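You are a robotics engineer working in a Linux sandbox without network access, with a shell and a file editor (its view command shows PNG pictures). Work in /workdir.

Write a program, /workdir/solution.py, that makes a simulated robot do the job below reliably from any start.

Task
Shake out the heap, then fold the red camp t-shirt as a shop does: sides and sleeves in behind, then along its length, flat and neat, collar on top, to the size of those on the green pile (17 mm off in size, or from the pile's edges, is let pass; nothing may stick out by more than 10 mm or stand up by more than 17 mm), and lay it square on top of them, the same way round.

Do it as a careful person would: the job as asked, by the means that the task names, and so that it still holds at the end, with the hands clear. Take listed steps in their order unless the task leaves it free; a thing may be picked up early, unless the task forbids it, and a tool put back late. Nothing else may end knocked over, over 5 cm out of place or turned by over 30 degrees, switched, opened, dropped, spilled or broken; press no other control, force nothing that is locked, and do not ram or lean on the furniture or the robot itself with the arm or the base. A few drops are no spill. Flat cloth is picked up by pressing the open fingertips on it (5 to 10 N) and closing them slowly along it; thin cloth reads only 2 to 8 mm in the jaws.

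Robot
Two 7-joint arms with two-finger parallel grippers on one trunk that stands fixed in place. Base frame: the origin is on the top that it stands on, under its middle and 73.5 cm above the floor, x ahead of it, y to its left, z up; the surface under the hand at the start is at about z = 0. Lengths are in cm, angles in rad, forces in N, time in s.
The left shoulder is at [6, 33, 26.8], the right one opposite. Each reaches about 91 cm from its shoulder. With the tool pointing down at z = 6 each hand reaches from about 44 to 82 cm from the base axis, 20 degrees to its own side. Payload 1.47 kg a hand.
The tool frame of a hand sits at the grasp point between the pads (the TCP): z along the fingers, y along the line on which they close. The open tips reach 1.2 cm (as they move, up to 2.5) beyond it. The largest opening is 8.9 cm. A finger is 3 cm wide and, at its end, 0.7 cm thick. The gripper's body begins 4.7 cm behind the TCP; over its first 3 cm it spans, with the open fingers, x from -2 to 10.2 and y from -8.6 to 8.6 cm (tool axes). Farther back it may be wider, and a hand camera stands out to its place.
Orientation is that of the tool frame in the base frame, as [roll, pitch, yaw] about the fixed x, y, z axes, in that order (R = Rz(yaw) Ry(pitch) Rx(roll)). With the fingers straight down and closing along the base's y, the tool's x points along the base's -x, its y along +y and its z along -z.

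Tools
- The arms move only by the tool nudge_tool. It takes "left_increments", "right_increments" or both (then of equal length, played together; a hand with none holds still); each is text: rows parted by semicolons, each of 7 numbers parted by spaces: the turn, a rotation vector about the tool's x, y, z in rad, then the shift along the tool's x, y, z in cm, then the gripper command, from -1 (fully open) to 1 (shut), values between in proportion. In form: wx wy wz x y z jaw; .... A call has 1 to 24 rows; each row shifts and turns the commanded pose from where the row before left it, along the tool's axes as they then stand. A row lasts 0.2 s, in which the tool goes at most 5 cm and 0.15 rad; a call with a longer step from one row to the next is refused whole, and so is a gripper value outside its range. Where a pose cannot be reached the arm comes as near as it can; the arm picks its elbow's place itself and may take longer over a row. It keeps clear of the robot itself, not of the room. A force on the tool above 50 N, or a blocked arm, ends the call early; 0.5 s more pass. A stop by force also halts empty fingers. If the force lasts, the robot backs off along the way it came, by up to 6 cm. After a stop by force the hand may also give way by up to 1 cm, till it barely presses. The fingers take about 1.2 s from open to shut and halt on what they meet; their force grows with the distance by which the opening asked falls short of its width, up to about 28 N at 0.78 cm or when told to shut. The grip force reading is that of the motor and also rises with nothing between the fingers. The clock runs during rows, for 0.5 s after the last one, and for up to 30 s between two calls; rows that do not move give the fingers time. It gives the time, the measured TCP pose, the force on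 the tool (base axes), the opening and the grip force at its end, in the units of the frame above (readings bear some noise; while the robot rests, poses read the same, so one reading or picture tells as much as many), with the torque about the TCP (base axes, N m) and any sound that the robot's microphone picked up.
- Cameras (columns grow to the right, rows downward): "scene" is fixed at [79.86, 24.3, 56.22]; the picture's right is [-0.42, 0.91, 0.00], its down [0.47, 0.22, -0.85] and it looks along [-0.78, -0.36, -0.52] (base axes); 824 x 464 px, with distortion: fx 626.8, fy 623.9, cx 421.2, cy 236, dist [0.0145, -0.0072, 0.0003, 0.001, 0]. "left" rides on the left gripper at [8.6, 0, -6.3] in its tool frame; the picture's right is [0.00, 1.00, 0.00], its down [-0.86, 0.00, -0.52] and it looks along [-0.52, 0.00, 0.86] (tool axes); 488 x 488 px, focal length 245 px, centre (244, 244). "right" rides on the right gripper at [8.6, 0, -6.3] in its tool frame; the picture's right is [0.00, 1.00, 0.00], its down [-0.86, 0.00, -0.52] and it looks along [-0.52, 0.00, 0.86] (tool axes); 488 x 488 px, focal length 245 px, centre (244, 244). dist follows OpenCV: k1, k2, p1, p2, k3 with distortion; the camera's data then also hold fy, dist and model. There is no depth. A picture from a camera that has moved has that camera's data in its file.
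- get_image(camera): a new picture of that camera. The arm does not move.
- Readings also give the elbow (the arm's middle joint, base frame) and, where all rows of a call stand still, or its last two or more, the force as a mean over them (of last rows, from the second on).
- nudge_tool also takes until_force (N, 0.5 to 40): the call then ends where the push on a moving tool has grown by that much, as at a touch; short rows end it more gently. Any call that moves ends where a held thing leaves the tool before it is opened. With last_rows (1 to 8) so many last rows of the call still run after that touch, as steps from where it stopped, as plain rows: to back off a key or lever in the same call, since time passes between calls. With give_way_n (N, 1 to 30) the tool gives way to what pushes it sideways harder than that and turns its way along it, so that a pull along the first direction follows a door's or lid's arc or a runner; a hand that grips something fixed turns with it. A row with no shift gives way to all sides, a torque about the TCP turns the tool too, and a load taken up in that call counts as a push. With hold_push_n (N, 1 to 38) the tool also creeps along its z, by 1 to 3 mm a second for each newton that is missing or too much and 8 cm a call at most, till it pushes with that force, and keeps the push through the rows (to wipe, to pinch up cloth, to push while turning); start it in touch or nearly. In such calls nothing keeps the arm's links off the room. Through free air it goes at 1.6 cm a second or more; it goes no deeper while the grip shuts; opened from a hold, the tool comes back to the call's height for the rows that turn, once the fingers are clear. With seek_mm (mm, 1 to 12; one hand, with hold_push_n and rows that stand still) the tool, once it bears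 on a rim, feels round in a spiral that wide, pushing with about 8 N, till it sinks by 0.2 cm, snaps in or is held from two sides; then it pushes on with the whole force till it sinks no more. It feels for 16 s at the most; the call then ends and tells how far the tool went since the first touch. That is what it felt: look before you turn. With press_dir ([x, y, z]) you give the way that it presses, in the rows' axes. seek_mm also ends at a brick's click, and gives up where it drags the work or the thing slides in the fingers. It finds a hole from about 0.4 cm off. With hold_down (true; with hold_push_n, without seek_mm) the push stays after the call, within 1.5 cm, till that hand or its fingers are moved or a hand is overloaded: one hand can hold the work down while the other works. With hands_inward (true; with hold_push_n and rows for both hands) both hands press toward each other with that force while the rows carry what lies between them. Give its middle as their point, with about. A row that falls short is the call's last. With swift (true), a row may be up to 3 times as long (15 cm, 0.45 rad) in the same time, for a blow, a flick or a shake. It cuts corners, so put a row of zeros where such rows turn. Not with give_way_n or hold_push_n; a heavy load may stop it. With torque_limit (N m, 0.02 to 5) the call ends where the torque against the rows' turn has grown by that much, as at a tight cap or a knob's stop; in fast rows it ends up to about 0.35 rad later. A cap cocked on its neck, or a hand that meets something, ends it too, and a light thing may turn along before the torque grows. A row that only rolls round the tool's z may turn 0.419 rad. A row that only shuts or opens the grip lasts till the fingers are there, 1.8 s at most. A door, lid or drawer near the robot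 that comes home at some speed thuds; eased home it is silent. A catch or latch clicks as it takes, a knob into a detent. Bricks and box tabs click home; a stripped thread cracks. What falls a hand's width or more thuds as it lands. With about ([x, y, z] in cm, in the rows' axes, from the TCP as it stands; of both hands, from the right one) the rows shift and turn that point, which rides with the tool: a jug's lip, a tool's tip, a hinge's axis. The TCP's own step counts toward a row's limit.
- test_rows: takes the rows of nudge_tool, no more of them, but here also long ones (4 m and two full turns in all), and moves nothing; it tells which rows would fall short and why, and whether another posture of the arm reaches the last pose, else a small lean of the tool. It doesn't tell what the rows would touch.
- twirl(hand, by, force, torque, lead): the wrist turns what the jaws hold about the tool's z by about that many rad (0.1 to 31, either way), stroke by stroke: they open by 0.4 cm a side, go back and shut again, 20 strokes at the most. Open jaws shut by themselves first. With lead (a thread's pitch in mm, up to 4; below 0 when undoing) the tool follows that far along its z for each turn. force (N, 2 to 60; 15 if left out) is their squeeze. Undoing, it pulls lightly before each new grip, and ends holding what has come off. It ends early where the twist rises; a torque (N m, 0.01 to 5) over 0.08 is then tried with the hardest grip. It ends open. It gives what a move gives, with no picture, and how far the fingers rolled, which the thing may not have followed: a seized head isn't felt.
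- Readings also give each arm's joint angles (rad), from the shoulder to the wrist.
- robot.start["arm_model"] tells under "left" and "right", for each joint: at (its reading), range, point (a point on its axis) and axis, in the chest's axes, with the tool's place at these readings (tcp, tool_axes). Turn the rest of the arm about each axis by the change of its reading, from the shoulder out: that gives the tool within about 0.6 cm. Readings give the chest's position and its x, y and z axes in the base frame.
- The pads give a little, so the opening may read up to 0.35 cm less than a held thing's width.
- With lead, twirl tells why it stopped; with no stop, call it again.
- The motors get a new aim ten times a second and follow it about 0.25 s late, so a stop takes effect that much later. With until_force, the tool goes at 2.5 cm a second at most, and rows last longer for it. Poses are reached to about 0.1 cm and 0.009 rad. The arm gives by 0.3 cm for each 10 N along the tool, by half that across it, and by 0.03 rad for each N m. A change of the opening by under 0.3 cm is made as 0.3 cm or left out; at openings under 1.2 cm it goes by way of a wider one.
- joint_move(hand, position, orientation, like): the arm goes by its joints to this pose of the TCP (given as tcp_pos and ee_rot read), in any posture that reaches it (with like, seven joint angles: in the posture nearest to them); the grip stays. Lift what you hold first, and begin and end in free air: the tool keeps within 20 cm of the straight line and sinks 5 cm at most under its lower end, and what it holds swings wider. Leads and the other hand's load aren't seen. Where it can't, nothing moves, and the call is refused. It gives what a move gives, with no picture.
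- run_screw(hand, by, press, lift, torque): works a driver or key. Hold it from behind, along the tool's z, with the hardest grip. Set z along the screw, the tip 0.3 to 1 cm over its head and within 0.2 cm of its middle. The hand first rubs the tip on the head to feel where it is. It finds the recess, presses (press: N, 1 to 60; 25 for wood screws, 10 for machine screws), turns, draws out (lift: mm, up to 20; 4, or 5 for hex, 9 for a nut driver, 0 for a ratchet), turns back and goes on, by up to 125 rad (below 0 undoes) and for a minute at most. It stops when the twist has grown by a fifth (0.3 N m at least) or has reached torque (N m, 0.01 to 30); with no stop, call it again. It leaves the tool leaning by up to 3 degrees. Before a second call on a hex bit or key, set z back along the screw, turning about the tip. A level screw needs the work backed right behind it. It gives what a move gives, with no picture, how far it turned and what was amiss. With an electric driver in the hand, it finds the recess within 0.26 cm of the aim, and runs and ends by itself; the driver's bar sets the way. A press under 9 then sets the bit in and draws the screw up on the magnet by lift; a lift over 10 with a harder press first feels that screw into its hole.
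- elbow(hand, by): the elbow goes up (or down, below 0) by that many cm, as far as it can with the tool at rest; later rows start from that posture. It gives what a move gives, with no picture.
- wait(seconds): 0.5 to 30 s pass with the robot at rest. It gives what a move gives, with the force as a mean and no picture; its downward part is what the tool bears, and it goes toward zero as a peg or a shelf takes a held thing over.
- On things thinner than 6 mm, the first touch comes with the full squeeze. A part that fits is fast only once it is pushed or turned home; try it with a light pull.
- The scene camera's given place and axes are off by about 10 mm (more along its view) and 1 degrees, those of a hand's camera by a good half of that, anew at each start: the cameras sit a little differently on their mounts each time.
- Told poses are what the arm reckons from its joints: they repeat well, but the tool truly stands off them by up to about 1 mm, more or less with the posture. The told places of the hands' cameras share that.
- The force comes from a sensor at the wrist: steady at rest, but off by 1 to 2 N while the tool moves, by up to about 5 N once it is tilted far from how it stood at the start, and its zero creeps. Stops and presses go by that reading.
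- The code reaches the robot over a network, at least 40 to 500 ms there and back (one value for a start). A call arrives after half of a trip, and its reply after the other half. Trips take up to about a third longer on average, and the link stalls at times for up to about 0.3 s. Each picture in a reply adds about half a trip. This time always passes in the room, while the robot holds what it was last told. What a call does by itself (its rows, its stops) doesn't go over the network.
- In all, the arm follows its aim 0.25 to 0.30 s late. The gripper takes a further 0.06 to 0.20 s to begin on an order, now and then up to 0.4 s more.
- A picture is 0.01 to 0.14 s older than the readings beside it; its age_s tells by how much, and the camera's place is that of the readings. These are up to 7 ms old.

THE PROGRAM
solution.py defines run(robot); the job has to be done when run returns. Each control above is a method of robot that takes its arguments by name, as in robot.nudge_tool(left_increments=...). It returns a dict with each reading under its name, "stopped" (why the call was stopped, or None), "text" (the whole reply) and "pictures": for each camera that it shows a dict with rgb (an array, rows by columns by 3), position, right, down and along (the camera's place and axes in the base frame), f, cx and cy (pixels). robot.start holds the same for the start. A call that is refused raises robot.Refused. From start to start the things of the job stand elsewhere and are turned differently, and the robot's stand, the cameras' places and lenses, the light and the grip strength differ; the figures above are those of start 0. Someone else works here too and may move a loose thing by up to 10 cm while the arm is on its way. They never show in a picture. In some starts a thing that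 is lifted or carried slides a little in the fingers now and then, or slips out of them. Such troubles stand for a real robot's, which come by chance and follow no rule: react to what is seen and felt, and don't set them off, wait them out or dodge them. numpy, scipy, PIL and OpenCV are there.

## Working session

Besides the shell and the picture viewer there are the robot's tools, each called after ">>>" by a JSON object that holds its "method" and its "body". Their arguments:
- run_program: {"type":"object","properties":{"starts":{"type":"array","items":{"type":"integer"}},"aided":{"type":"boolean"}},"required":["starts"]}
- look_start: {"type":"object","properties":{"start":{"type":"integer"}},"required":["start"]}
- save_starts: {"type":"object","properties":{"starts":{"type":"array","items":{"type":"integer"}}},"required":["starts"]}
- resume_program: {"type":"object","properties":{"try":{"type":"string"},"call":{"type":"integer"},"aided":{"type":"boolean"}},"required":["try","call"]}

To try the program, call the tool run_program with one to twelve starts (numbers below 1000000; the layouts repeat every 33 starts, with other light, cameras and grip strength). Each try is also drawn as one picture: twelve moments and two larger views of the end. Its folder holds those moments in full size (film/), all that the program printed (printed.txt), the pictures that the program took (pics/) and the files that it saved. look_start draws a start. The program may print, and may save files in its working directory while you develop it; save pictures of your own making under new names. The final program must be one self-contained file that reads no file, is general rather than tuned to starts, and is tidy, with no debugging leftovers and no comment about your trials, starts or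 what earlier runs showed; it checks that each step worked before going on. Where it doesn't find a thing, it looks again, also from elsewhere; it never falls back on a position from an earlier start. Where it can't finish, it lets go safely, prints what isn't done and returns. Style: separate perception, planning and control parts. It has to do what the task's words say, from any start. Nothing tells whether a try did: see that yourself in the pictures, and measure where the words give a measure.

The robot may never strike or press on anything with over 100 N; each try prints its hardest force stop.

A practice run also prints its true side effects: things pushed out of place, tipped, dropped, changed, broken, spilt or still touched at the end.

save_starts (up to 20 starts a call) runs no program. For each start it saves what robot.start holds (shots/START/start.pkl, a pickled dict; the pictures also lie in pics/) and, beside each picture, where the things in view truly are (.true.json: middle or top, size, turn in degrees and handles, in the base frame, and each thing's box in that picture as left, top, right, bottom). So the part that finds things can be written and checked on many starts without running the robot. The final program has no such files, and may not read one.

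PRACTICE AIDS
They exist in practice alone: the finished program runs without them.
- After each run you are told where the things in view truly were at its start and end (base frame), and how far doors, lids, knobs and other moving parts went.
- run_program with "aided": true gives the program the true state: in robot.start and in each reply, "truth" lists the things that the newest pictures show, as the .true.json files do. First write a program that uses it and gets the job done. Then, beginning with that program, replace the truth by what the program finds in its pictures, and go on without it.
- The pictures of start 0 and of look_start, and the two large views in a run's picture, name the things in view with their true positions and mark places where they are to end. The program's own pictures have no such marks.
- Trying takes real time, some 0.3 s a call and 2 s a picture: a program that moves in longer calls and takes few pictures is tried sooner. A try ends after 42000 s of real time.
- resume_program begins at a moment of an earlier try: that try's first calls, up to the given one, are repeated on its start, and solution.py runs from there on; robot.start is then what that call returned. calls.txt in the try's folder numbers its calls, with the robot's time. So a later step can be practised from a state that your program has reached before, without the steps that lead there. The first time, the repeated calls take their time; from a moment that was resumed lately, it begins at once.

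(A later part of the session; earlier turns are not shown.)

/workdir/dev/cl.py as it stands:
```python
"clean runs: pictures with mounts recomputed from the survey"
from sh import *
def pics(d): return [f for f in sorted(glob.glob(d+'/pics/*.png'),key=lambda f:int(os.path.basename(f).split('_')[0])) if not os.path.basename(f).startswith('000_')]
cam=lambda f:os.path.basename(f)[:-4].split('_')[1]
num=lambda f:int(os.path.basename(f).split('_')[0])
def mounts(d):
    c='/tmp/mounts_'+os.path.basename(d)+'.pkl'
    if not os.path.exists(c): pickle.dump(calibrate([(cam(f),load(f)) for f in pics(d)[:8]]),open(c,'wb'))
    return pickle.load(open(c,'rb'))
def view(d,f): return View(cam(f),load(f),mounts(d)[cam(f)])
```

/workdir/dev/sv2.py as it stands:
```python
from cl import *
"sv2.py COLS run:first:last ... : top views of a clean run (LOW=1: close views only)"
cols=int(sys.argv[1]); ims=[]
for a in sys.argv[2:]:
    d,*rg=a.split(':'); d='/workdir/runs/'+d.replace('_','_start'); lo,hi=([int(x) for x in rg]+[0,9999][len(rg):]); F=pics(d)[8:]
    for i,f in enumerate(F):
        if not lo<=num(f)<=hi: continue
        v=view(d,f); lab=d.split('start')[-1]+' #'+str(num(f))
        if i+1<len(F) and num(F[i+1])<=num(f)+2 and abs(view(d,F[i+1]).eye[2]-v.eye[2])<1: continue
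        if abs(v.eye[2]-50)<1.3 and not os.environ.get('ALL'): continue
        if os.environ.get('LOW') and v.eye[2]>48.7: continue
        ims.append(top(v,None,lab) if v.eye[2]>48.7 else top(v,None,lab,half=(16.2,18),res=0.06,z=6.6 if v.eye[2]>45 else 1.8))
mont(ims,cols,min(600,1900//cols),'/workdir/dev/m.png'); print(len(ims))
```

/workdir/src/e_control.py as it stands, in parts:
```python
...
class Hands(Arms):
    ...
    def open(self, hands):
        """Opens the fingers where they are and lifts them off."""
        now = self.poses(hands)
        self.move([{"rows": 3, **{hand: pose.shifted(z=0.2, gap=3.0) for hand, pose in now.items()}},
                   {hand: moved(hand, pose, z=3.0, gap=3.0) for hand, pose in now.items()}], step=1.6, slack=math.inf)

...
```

View /workdir/dev/m1.png

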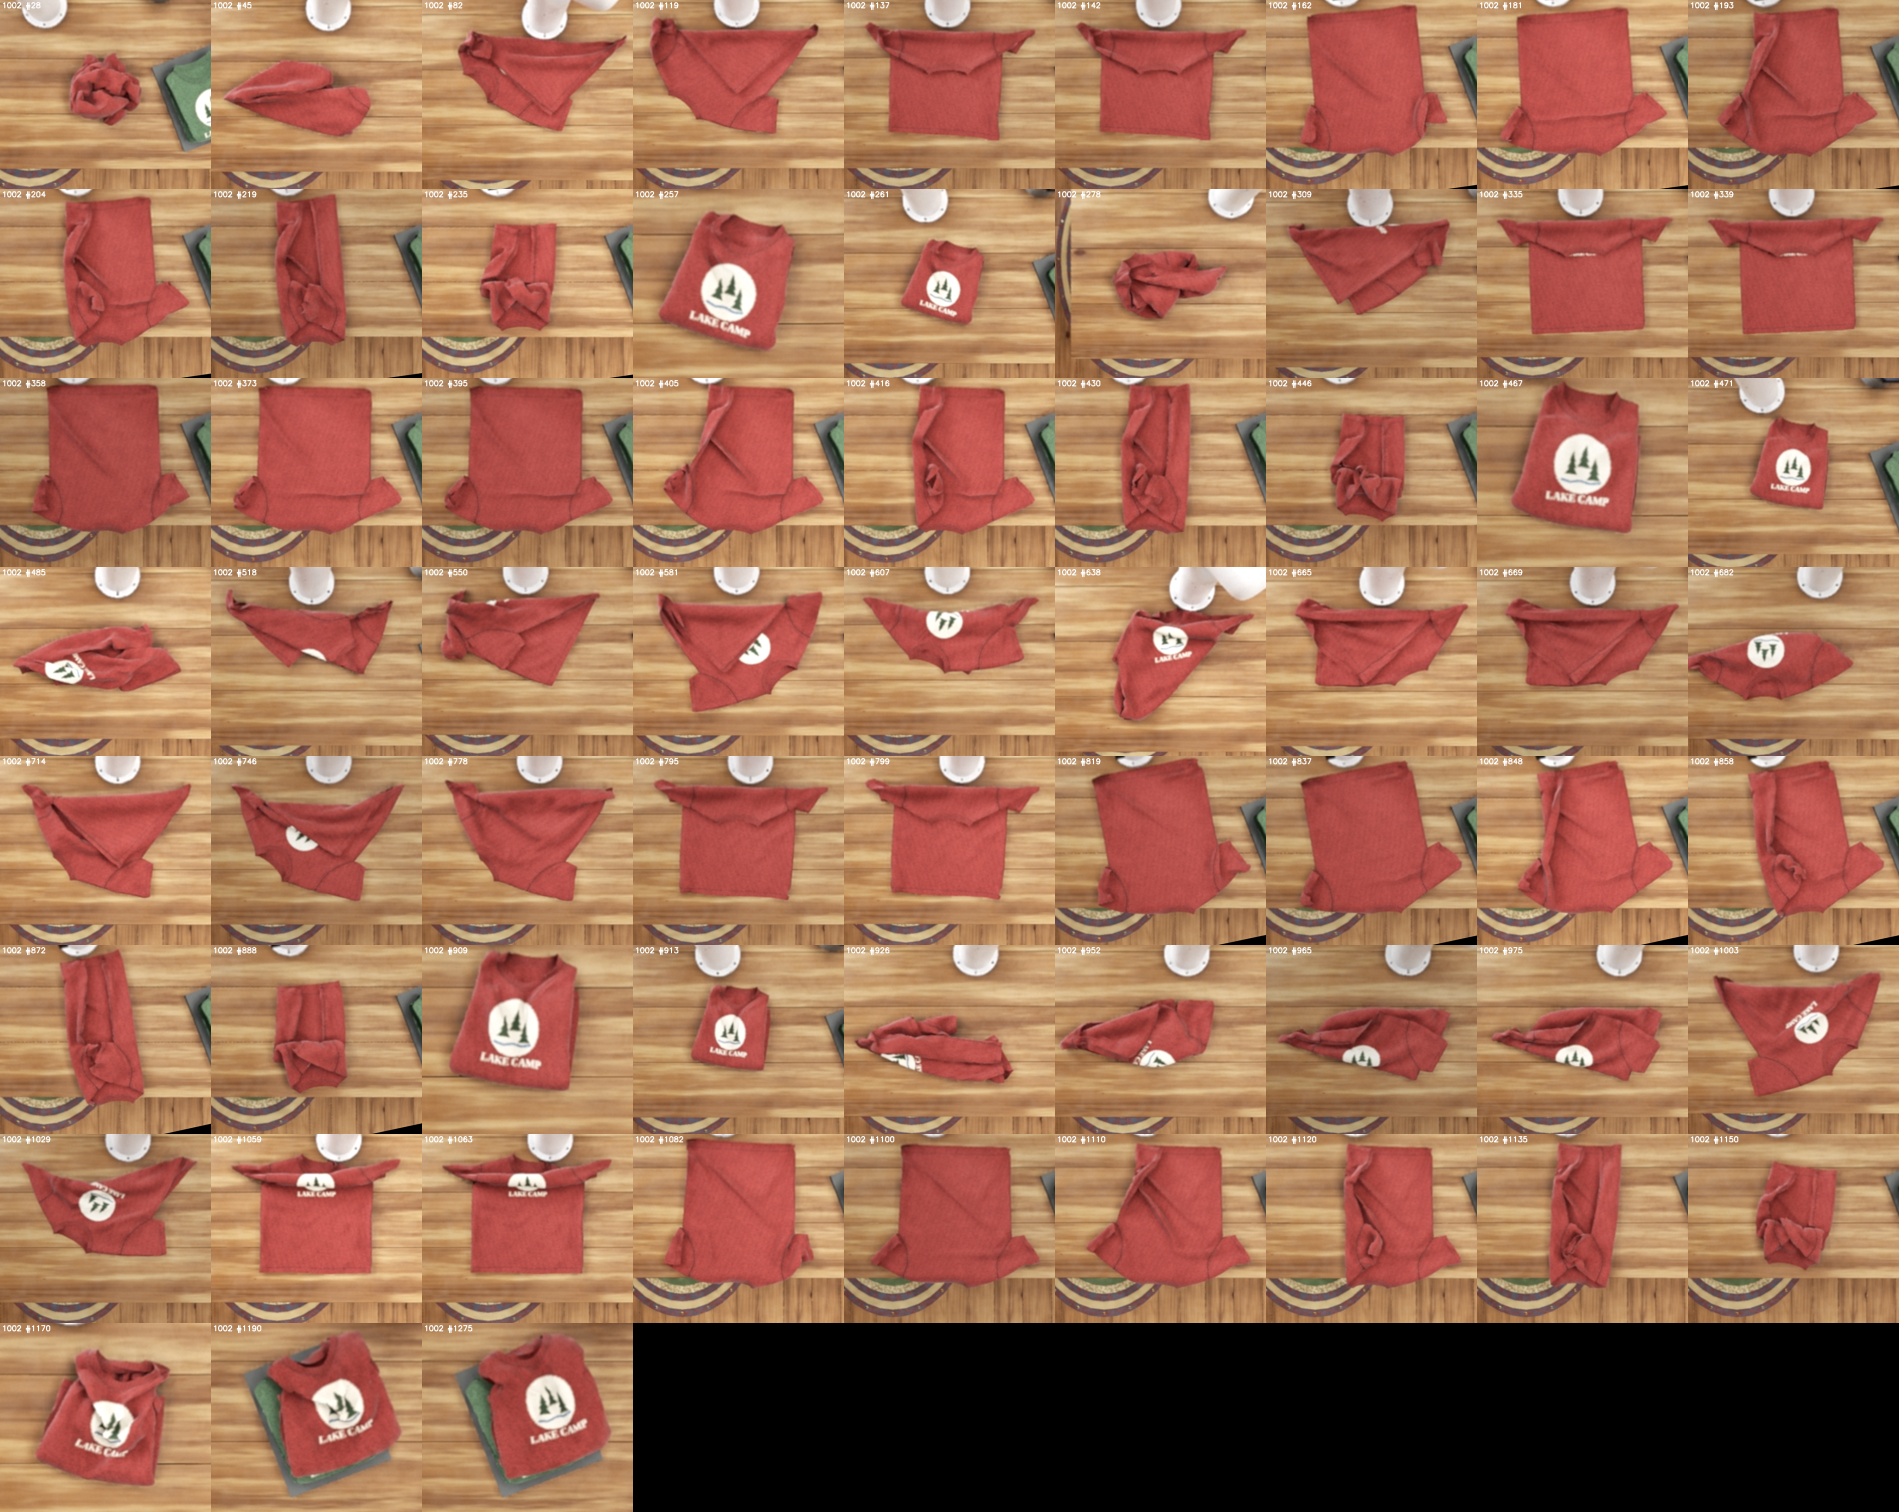

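View /workdir/dev/m.png

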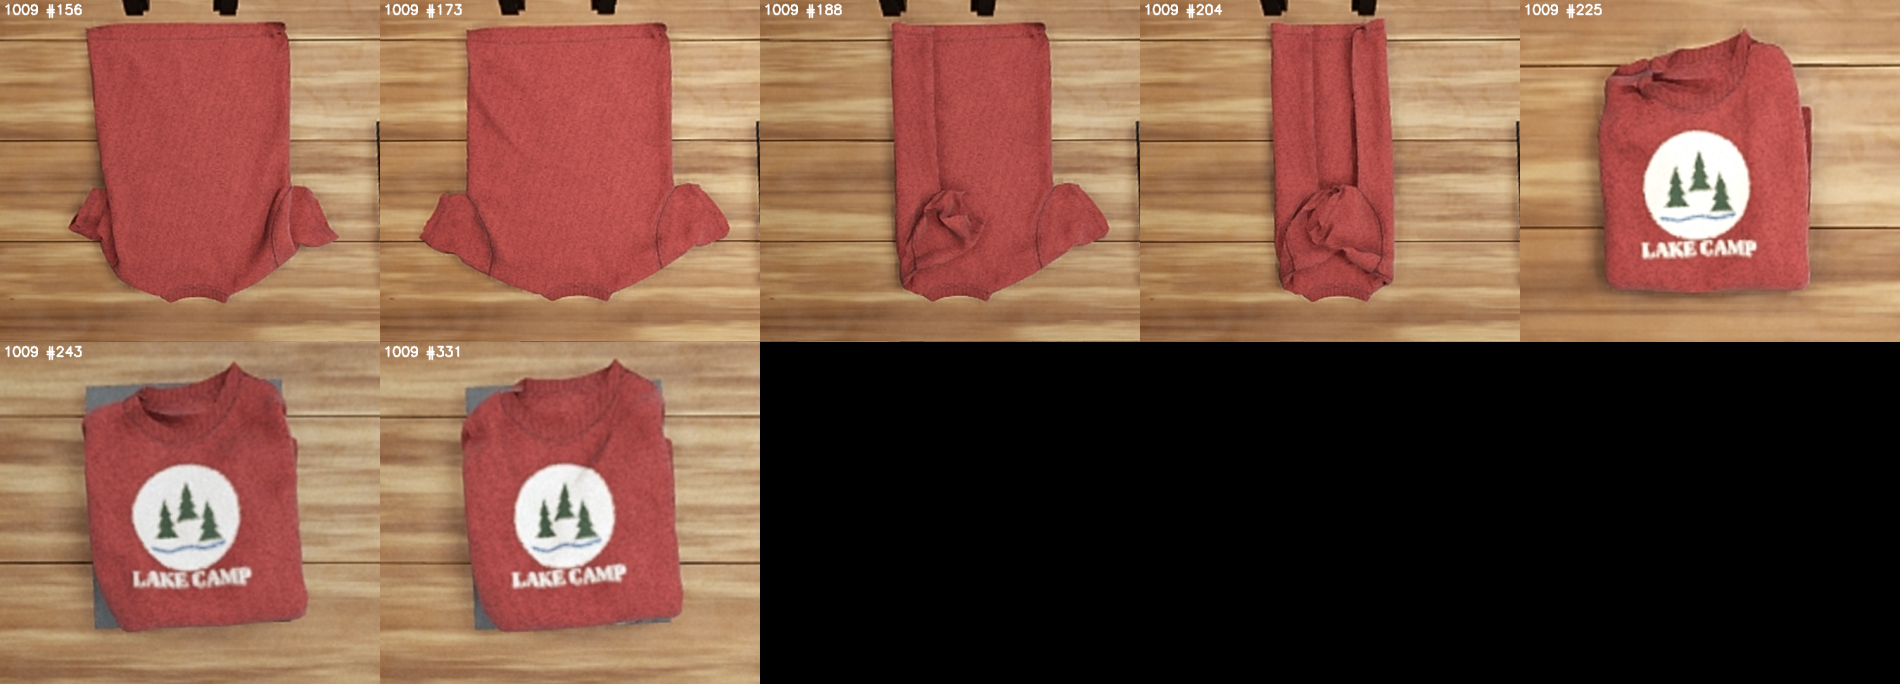

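```bash
cd /workdir; cat > dev/scoop.py <<'EOF'
import re,glob,numpy as np
"scoop gaps against how far the hem corners have moved from the neck afterwards"
for d in sorted(glob.glob('/workdir/runs/0[345]*')):
    try: L=open(d+'/log.txt').read().split('\n')
    except: continue
    last=None;st=None
    for i,l in enumerate(L):
        m=re.match(r'\[(\d+)\] look \S+ (\S+) (\[.*\])',l)
        if m:
            t=eval(m.group(3)); last=t
            if st and 'peek' not in m.group(2):
                dist=lambda t:np.array([np.linalg.norm(np.array(c[:2])-t[1][:2]) for c in t[0]])
                res=[x[3:].replace(' cm off','') for x in L[i:i+200] if x.startswith('##') and 'tops' not in x][:3]
                print(d[-12:].replace('start',''),st[0],'gaps',st[1],'hem-neck',dist(st[2])[:2].round(1),'moved',(dist(t)-dist(st[2])).round(1),'top',t[3],[r[:22] for r in res]); st=None
        if ' stack/carry' in l:
            g=lambda l:[float(x) for x in re.findall(r' g([\d.]+)',l)]
            if not st:
                j=max(k for k in range(i) if 'take/take' in L[k] or 'take' in L[k].split()[1]); st=[l.split()[0],[g(L[j]),g(l)],last]
EOF
python3 dev/scoop.py 2>&1 | cut -c1-230; cd dev; LOW=1 python3 sv2.py 6 054_1002 054_1008 054_1011 054_1001 054_1004 054_1005 054_1007
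```

```text
/031_35 [158] gaps [[0.57, 0.39], [0.47, 0.36]] hem-neck [8.1 8.2] moved [-0.1 -0.6 -0.5 -1.1] top 8.7 ['the size: 1.1', 'the place on the pile:', 'The red shirt lies fol']
/032_62 [164] gaps [[0.52, 0.36], [0.52, 0.36]] hem-neck [2.6 2. ] moved [8.  0.7 5.8 6.2] top 9.9 ['the size: 3.6', 'an edge: 1.7', 'the place on the pile:']
/034_14 [28] gaps [[0.67, 0.75], [0.64, 0.72]] hem-neck [9.8 9.4] moved [-1.6 -1.3 -0.6 -0.4] top 9.3 ['the size: 1.3', 'an edge: 0.4', 'the place on the pile:']
/035_67 [164] gaps [[0.72, 0.65], [0.68, 0.58]] hem-neck [ 9.3 11.8] moved [-2.  -1.9  1.4 -1.9] top 9.7 ['the size: 3.3', 'an edge: 1.3', 'the place on the pile:']
/035_68 [149] gaps [[0.67, 0.63], [0.61, 0.53]] hem-neck [7.6 7.7] moved [-0.7 -1.  -0.8 -1.6] top 9.6 ['the size: 0.6', 'an edge: 0.5', 'the place on the pile:']
/035_72 [164] gaps [[0.73, 0.63], [0.69, 0.63]] hem-neck [6.6 8.9] moved [ 0.5  0.9  0.9 -0.1] top 9.8 ['the size: 1.3', 'an edge: 0.4', 'the place on the pile:']
/035_81 [291] gaps [[0.83, 0.65], [0.83, 0.65]] hem-neck [8.2 9.1] moved [-0.6 -0.  -0.5 -0.6] top 8.7 ['the size: 1.3', 'an edge: 0.4', 'Starting again: the sh']
/035_87 [169] gaps [[0.64, 0.68], [0.52, 0.64]] hem-neck [9.2 8.3] moved [-1.2 -1.  -0.  -0.8] top 8.9 ['the size: 0.9', 'an edge: 1.1', 'the place on the pile:']
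/036_41 [197] gaps [[0.88, 0.64], [0.88, 0.51]] hem-neck [ 8.2 10.5] moved [ 1.4 -1.   0.   0.2] top 9.1 ['an edge: 0.3', 'the size: 0.5', 'the place: 1.9']
/036_43 [261] gaps [[0.68, 0.68], [0.65, 0.65]] hem-neck [8.6 9.7] moved [-0.7 -0.1  0.  -0.7] top 8.7 ['an edge: 0.4', 'the size: 1.6', 'Starting again: the si']
/036_55 [327] gaps [[0.64, 0.64], [0.64, 0.51]] hem-neck [6.9 6.5] moved [ 0.1  0.2 -0.2  0.8] top 8.8 ['an edge: 0.3', 'the size: 0.4', 'the place: 0.9']
/036_63 [386] gaps [[0.52, 0.6], [0.48, 0.56]] hem-neck [10.5 12.7] moved [-1.3 -0.9  3.4 -0.6] top 8.9 ['an edge: 0.7', 'the size: 1.1', 'the place: 1.6']
038_101 [225] gaps [[0.66, 0.62], [0.66, 0.51]] hem-neck [8.4 4.4] moved [1.6 2.8 3.4 3.7] top 8.9 ['an edge: 0.4', 'the size: 0.6', 'the place: 0.7']
038_103 [353] gaps [[0.36, 0.69], [0.36, 0.64]] hem-neck [7.2 6.3] moved [ 1.  -0.2 -2.6  1.2] top 8.7 ['an edge: 1.5', 'the size: 2.1', 'the place: 1.6']
038_111 [241] gaps [[0.68, 0.49], [0.68, 0.46]] hem-neck [10.4 11. ] moved [ 5.9 -0.1  2.2  4. ] top 9.2 ['an edge: 1.1', 'the size: 4.0', 'the place: 2.9']
038_113 [228] gaps [[0.59, 0.65], [0.56, 0.59]] hem-neck [8.5 9.9] moved [-1.3 -0.9  0.4 -2.2] top 10.0 ['an edge: 0.5', 'the size: 0.4', 'the place: 0.6']
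038_114 [417] gaps [[0.27, 0.71], [0.27, 0.68]] hem-neck [ 8. 11.] moved [-2.1 -2.3 -1.  -1.4] top 9.1 ['an edge: 0.5', 'the size: 2.3', 'the place: 1.5']
038_116 [211] gaps [[0.68, 0.65], [0.68, 0.55]] hem-neck [ 9.1 11.1] moved [-0.5 -0.3 -0.4 -0.6] top 8.5 ['an edge: 0.7', 'the size: 2.2', 'the place: 1.4']
038_117 [215] gaps [[0.68, 0.6], [0.65, 0.53]] hem-neck [6.4 4.1] moved [0.9 3.1 3.2 2.3] top 9.9 ['an edge: 0.8', 'the size: 2.5', 'the place: 1.6']
038_119 [327] gaps [[0.68, 0.52], [0.68, 0.49]] hem-neck [6.7 7. ] moved [-0.3 -0.8 -0.8 -0.2] top 9.1 ['an edge: 0.4', 'the size: 1.4', 'the place: 1.2']
038_120 [219] gaps [[0.72, 0.6], [0.68, 0.56]] hem-neck [8.3 6.8] moved [ 0.1 -0.1  0.2  1.2] top 9.3 ['an edge: 0.3', 'the size: 0.5', 'the place: 0.9']
038_124 [287] gaps [[0.84, 0.42], [0.8, 0.34]] hem-neck [10.3  9.9] moved [-1.8 -1.3 -0.8 -1.3] top 9.2 ['an edge: 0.6', 'the size: 3.3', 'the place: 1.9']
038_129 [219] gaps [[0.56, 0.65], [0.43, 0.65]] hem-neck [9.6 9. ] moved [-1.2 -2.3 -3.  -0.1] top 8.7 ['an edge: 0.8', 'the size: 0.6', 'the place: 0.7']
038_130 [218] gaps [[0.68, 0.48], [0.68, 0.48]] hem-neck [8.7 8.4] moved [5.3 0.3 6.4 2.2] top 9.2 ['an edge: 0.8', 'the size: 1.5', 'the place: 2.5']
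041_132 [202] gaps [[0.73, 0.53], [0.69, 0.49]] hem-neck [6.  2.2] moved [-0.7 -0.4  1.6 -0.6] top 9.3 ['an edge: 0.3', 'the size: 1.3', 'the place: 1.6']
041_132 [482] gaps [[0.69, 0.73], [0.63, 0.69]] hem-neck [3.4 4.8] moved [-0.1 -0.1 -0.1 -0.7] top 8.8 ['an edge: 0.4', 'the size: 0.9', 'the place: 1.0']
041_136 [225] gaps [[0.46, 0.76], [0.23, 0.68]] hem-neck [6.4 6.9] moved [-3.7  0.2 -8.8 -5.2] top 7.1 ['laid out: 1.00 sleeves']
041_136 [530] gaps [[0.61, 0.76], [0.61, 0.68]] hem-neck [4.6 3.8] moved [-0.8  0.4  0.4  0.2] top 8.9 ['an edge: 0.5', 'the size: 1.5', 'the place: 0.9']
041_137 [255] gaps [[0.72, 0.68], [0.68, 0.65]] hem-neck [4.4 9.2] moved [-0.3 -0.1 -0.1 -0.1] top 9.4 ['an edge: 0.4', 'the size: 1.0', 'the place: 1.1']
041_137 [530] gaps [[0.68, 0.8], [0.65, 0.72]] hem-neck [5.4 5.3] moved [ 0.  -0.1  0.2 -0.2] top 8.9 ['an edge: 0.5', 'the size: 0.5', 'the place: 0.8']
041_141 [247] gaps [[0.68, 0.73], [0.65, 0.73]] hem-neck [2.6 7.2] moved [-0.2  0.   0.1 -0.1] top 9.0 ['an edge: 0.3', 'the size: 0.8', 'the place: 0.5']
041_141 [484] gaps [[0.76, 0.76], [0.73, 0.73]] hem-neck [3.5 3.7] moved [0.5 0.9 0.6 0.4] top 8.9 ['an edge: 0.2', 'the size: 0.8', 'the place: 0.9']
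041_144 [422] gaps [[0.68, 0.44], [0.68, 0.4]] hem-neck [5.4 8.2] moved [ 5.2 -1.7  1.6  1.2] top 10.0 ['an edge: 0.7', 'the size: 1.8', 'the place: 2.4']
041_148 [185] gaps [[0.78, 0.59], [0.71, 0.56]] hem-neck [4.1 3.1] moved [0.8 0.9 1.1 1. ] top 9.0 ['an edge: 0.6', 'the size: 1.3', 'the place: 2.1']
041_148 [453] gaps [[0.59, 0.78], [0.53, 0.71]] hem-neck [4.  4.1] moved [ 0.6 -0.3  0.1 -0.6] top 9.1 ['an edge: 0.4', 'the size: 1.0', 'the place: 0.9']
041_150 [215] gaps [[0.68, 0.52], [0.65, 0.49]] hem-neck [9.  6.4] moved [-1.1 -1.4 -1.7 -0.9] top 8.6 ['an edge: 0.9', 'the size: 1.0', 'the place: 1.2']
041_156 [217] gaps [[0.72, 0.68], [0.64, 0.64]] hem-neck [4.3 7.7] moved [-0.3  0.7  0.3  0.2] top 9.5 ['an edge: 0.2', 'the size: 1.5', 'the place: 0.8']
041_156 [455] gaps [[0.4, 0.92], [0.36, 0.88]] hem-neck [3.4 6.3] moved [ 0.   0.3  0.4 -0.6] top 8.8 ['an edge: 0.3', 'the size: 0.6', 'the place: 1.3']
041_157 [274] gaps [[0.68, 0.44], [0.65, 0.44]] hem-neck [5.7 5.7] moved [13.8 -0.3 -4.   2.3] top 9.4 ['an edge: 1.0', 'the size: 2.7', 'the place: 2.0']
041_157 [566] gaps [[0.61, 0.68], [0.61, 0.68]] hem-neck [6.3 2.8] moved [ 2.7 22.8 -1.4 -0.4] top 10.5 ['an edge: 1.8', 'the size: 3.5', 'the place: 2.5']
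041_160 [256] gaps [[0.68, 0.8], [0.64, 0.72]] hem-neck [4.2 5.5] moved [-0.   0.3  0.4 -0. ] top 9.1 ['an edge: 0.3', 'the size: 0.4', 'the place: 0.8']
041_162 [311] gaps [[0.72, 0.72], [0.68, 0.68]] hem-neck [4.8 6.1] moved [ 0.4 -0.3 -0.1 -0.2] top 8.5 ['an edge: 0.4', 'the size: 0.7', 'the place: 0.6']
041_163 [388] gaps [[0.76, 0.65], [0.68, 0.61]] hem-neck [4.1 4.9] moved [ 1.9 -0.7 -0.3  1.5] top 9.2 ['an edge: 0.5', 'the size: 1.6', 'the place: 1.6']
045_183 [218] gaps [[0.6, 0.77], [0.55, 0.72]] hem-neck [6.7 7.4] moved [-1.3  0.3 -0.2 -1.6] top 8.8 ['an edge: 0.3', 'the size: 0.8', 'the place: 1.1']
045_185 [270] gaps [[0.65, 0.65], [0.65, 0.6]] hem-neck [7.1 6.1] moved [-0.6 -0.4 -0.3 -0.7] top 9.5 ['an edge: 0.4', 'the size: 1.0', 'the place: 1.1']
045_186 [318] gaps [[0.63, 0.56], [0.43, 0.56]] hem-neck [7.5 5.7] moved [-0.6 -0.3  1.3 -0.1] top 10.4 ['an edge: 0.8', 'the size: 0.8', 'the place: 0.8']
045_190 [326] gaps [[0.7, 0.62], [0.7, 0.62]] hem-neck [5.8 5.6] moved [ 0.1 -0.9 -0.2 -0.3] top 8.9 ['an edge: 0.8', 'the size: 0.1', 'the place: 0.6']
045_196 [245] gaps [[0.74, 0.35], [0.66, 0.31]] hem-neck [8.5 5.5] moved [-0.2 -1.2 -2.3 -1. ] top 9.5 ['an edge: 0.5', 'the size: 0.1', 'the place: 2.8']
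045_197 [216] gaps [[0.85, 0.61], [0.82, 0.61]] hem-neck [5.7 6. ] moved [0.2 0.6 0.1 0.4] top 8.7 ['an edge: 0.3', 'the size: 0.1', 'the place: 0.5']
045_197 [548] gaps [[0.65, 0.41], [0.61, 0.41]] hem-neck [7.3 4.9] moved [-0.3 -1.8 -2.  -1.6] top 9.1 ['an edge: 0.3', 'the size: 0.4', 'the place: 1.0']
045_210 [293] gaps [[0.56, 0.73], [0.53, 0.69]] hem-neck [5.3 5.8] moved [ 0.2 -0.4  0.2  0.2] top 9.2 ['an edge: 0.5', 'the size: 1.1', 'the place: 1.1']
045_216 [405] gaps [[0.81, 0.59], [0.78, 0.47]] hem-neck [4.3 5.9] moved [ 0.8 -0.1  0.2  0.2] top 8.6 ['an edge: 0.3', 'the size: 0.6', 'the place: 0.8']
045_223 [382] gaps [[0.84, 0.48], [0.84, 0.45]] hem-neck [5.1 7. ] moved [ 7.9 -0.2  3.2 10.7] top 10.5 ['an edge: 1.1', 'Starting again: an edg', 'CAP']
052_240 [258] gaps [[0.71, 0.61], [0.71, 0.54]] hem-neck [6.4 8. ] moved [-0.3 -0.  -0.3  0.4] top 9.3 ['an edge: 0.2', 'the size: 0.5', 'the place: 0.6']
052_243 [225] gaps [[0.82, 0.82], [0.74, 0.66]] hem-neck [5.1 4.5] moved [-0.3 -0.2 -0.  -0.3] top 9.0 ['an edge: 1.0', 'Starting again: an edg', 'CAP']
052_253 [222] gaps [[0.68, 0.84], [0.6, 0.76]] hem-neck [4.9 6.9] moved [0.  0.2 0.5 0.2] top 8.4 ['an edge: 0.5', 'the size: 0.5', 'the place: 0.8']
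052_256 [229] gaps [[0.68, 0.68], [0.65, 0.68]] hem-neck [6.7 5. ] moved [-0.8 -0.  -0.1 -0.3] top 9.2 ['an edge: 0.3', 'the size: 0.1', 'the place: 0.3']
052_261 [228] gaps [[0.95, 0.72], [0.92, 0.68]] hem-neck [5.7 6.2] moved [0.6 0.7 0.7 0.3] top 8.8 ['an edge: 0.3', 'the size: 0.0', 'the place: 1.1']
052_268 [452] gaps [[0.76, 0.76], [0.72, 0.68]] hem-neck [8.8 6.1] moved [-0.8 -0.7 -0.9 -0.8] top 9.1 ['an edge: 0.4', 'the size: 0.6', 'the place: 1.1']
052_276 [259] gaps [[0.84, 0.6], [0.8, 0.56]] hem-neck [6.6 7.2] moved [-0.1 -0.   0.3  0.1] top 8.9 ['an edge: 0.3', 'the size: 0.1', 'the place: 1.1']
26
```

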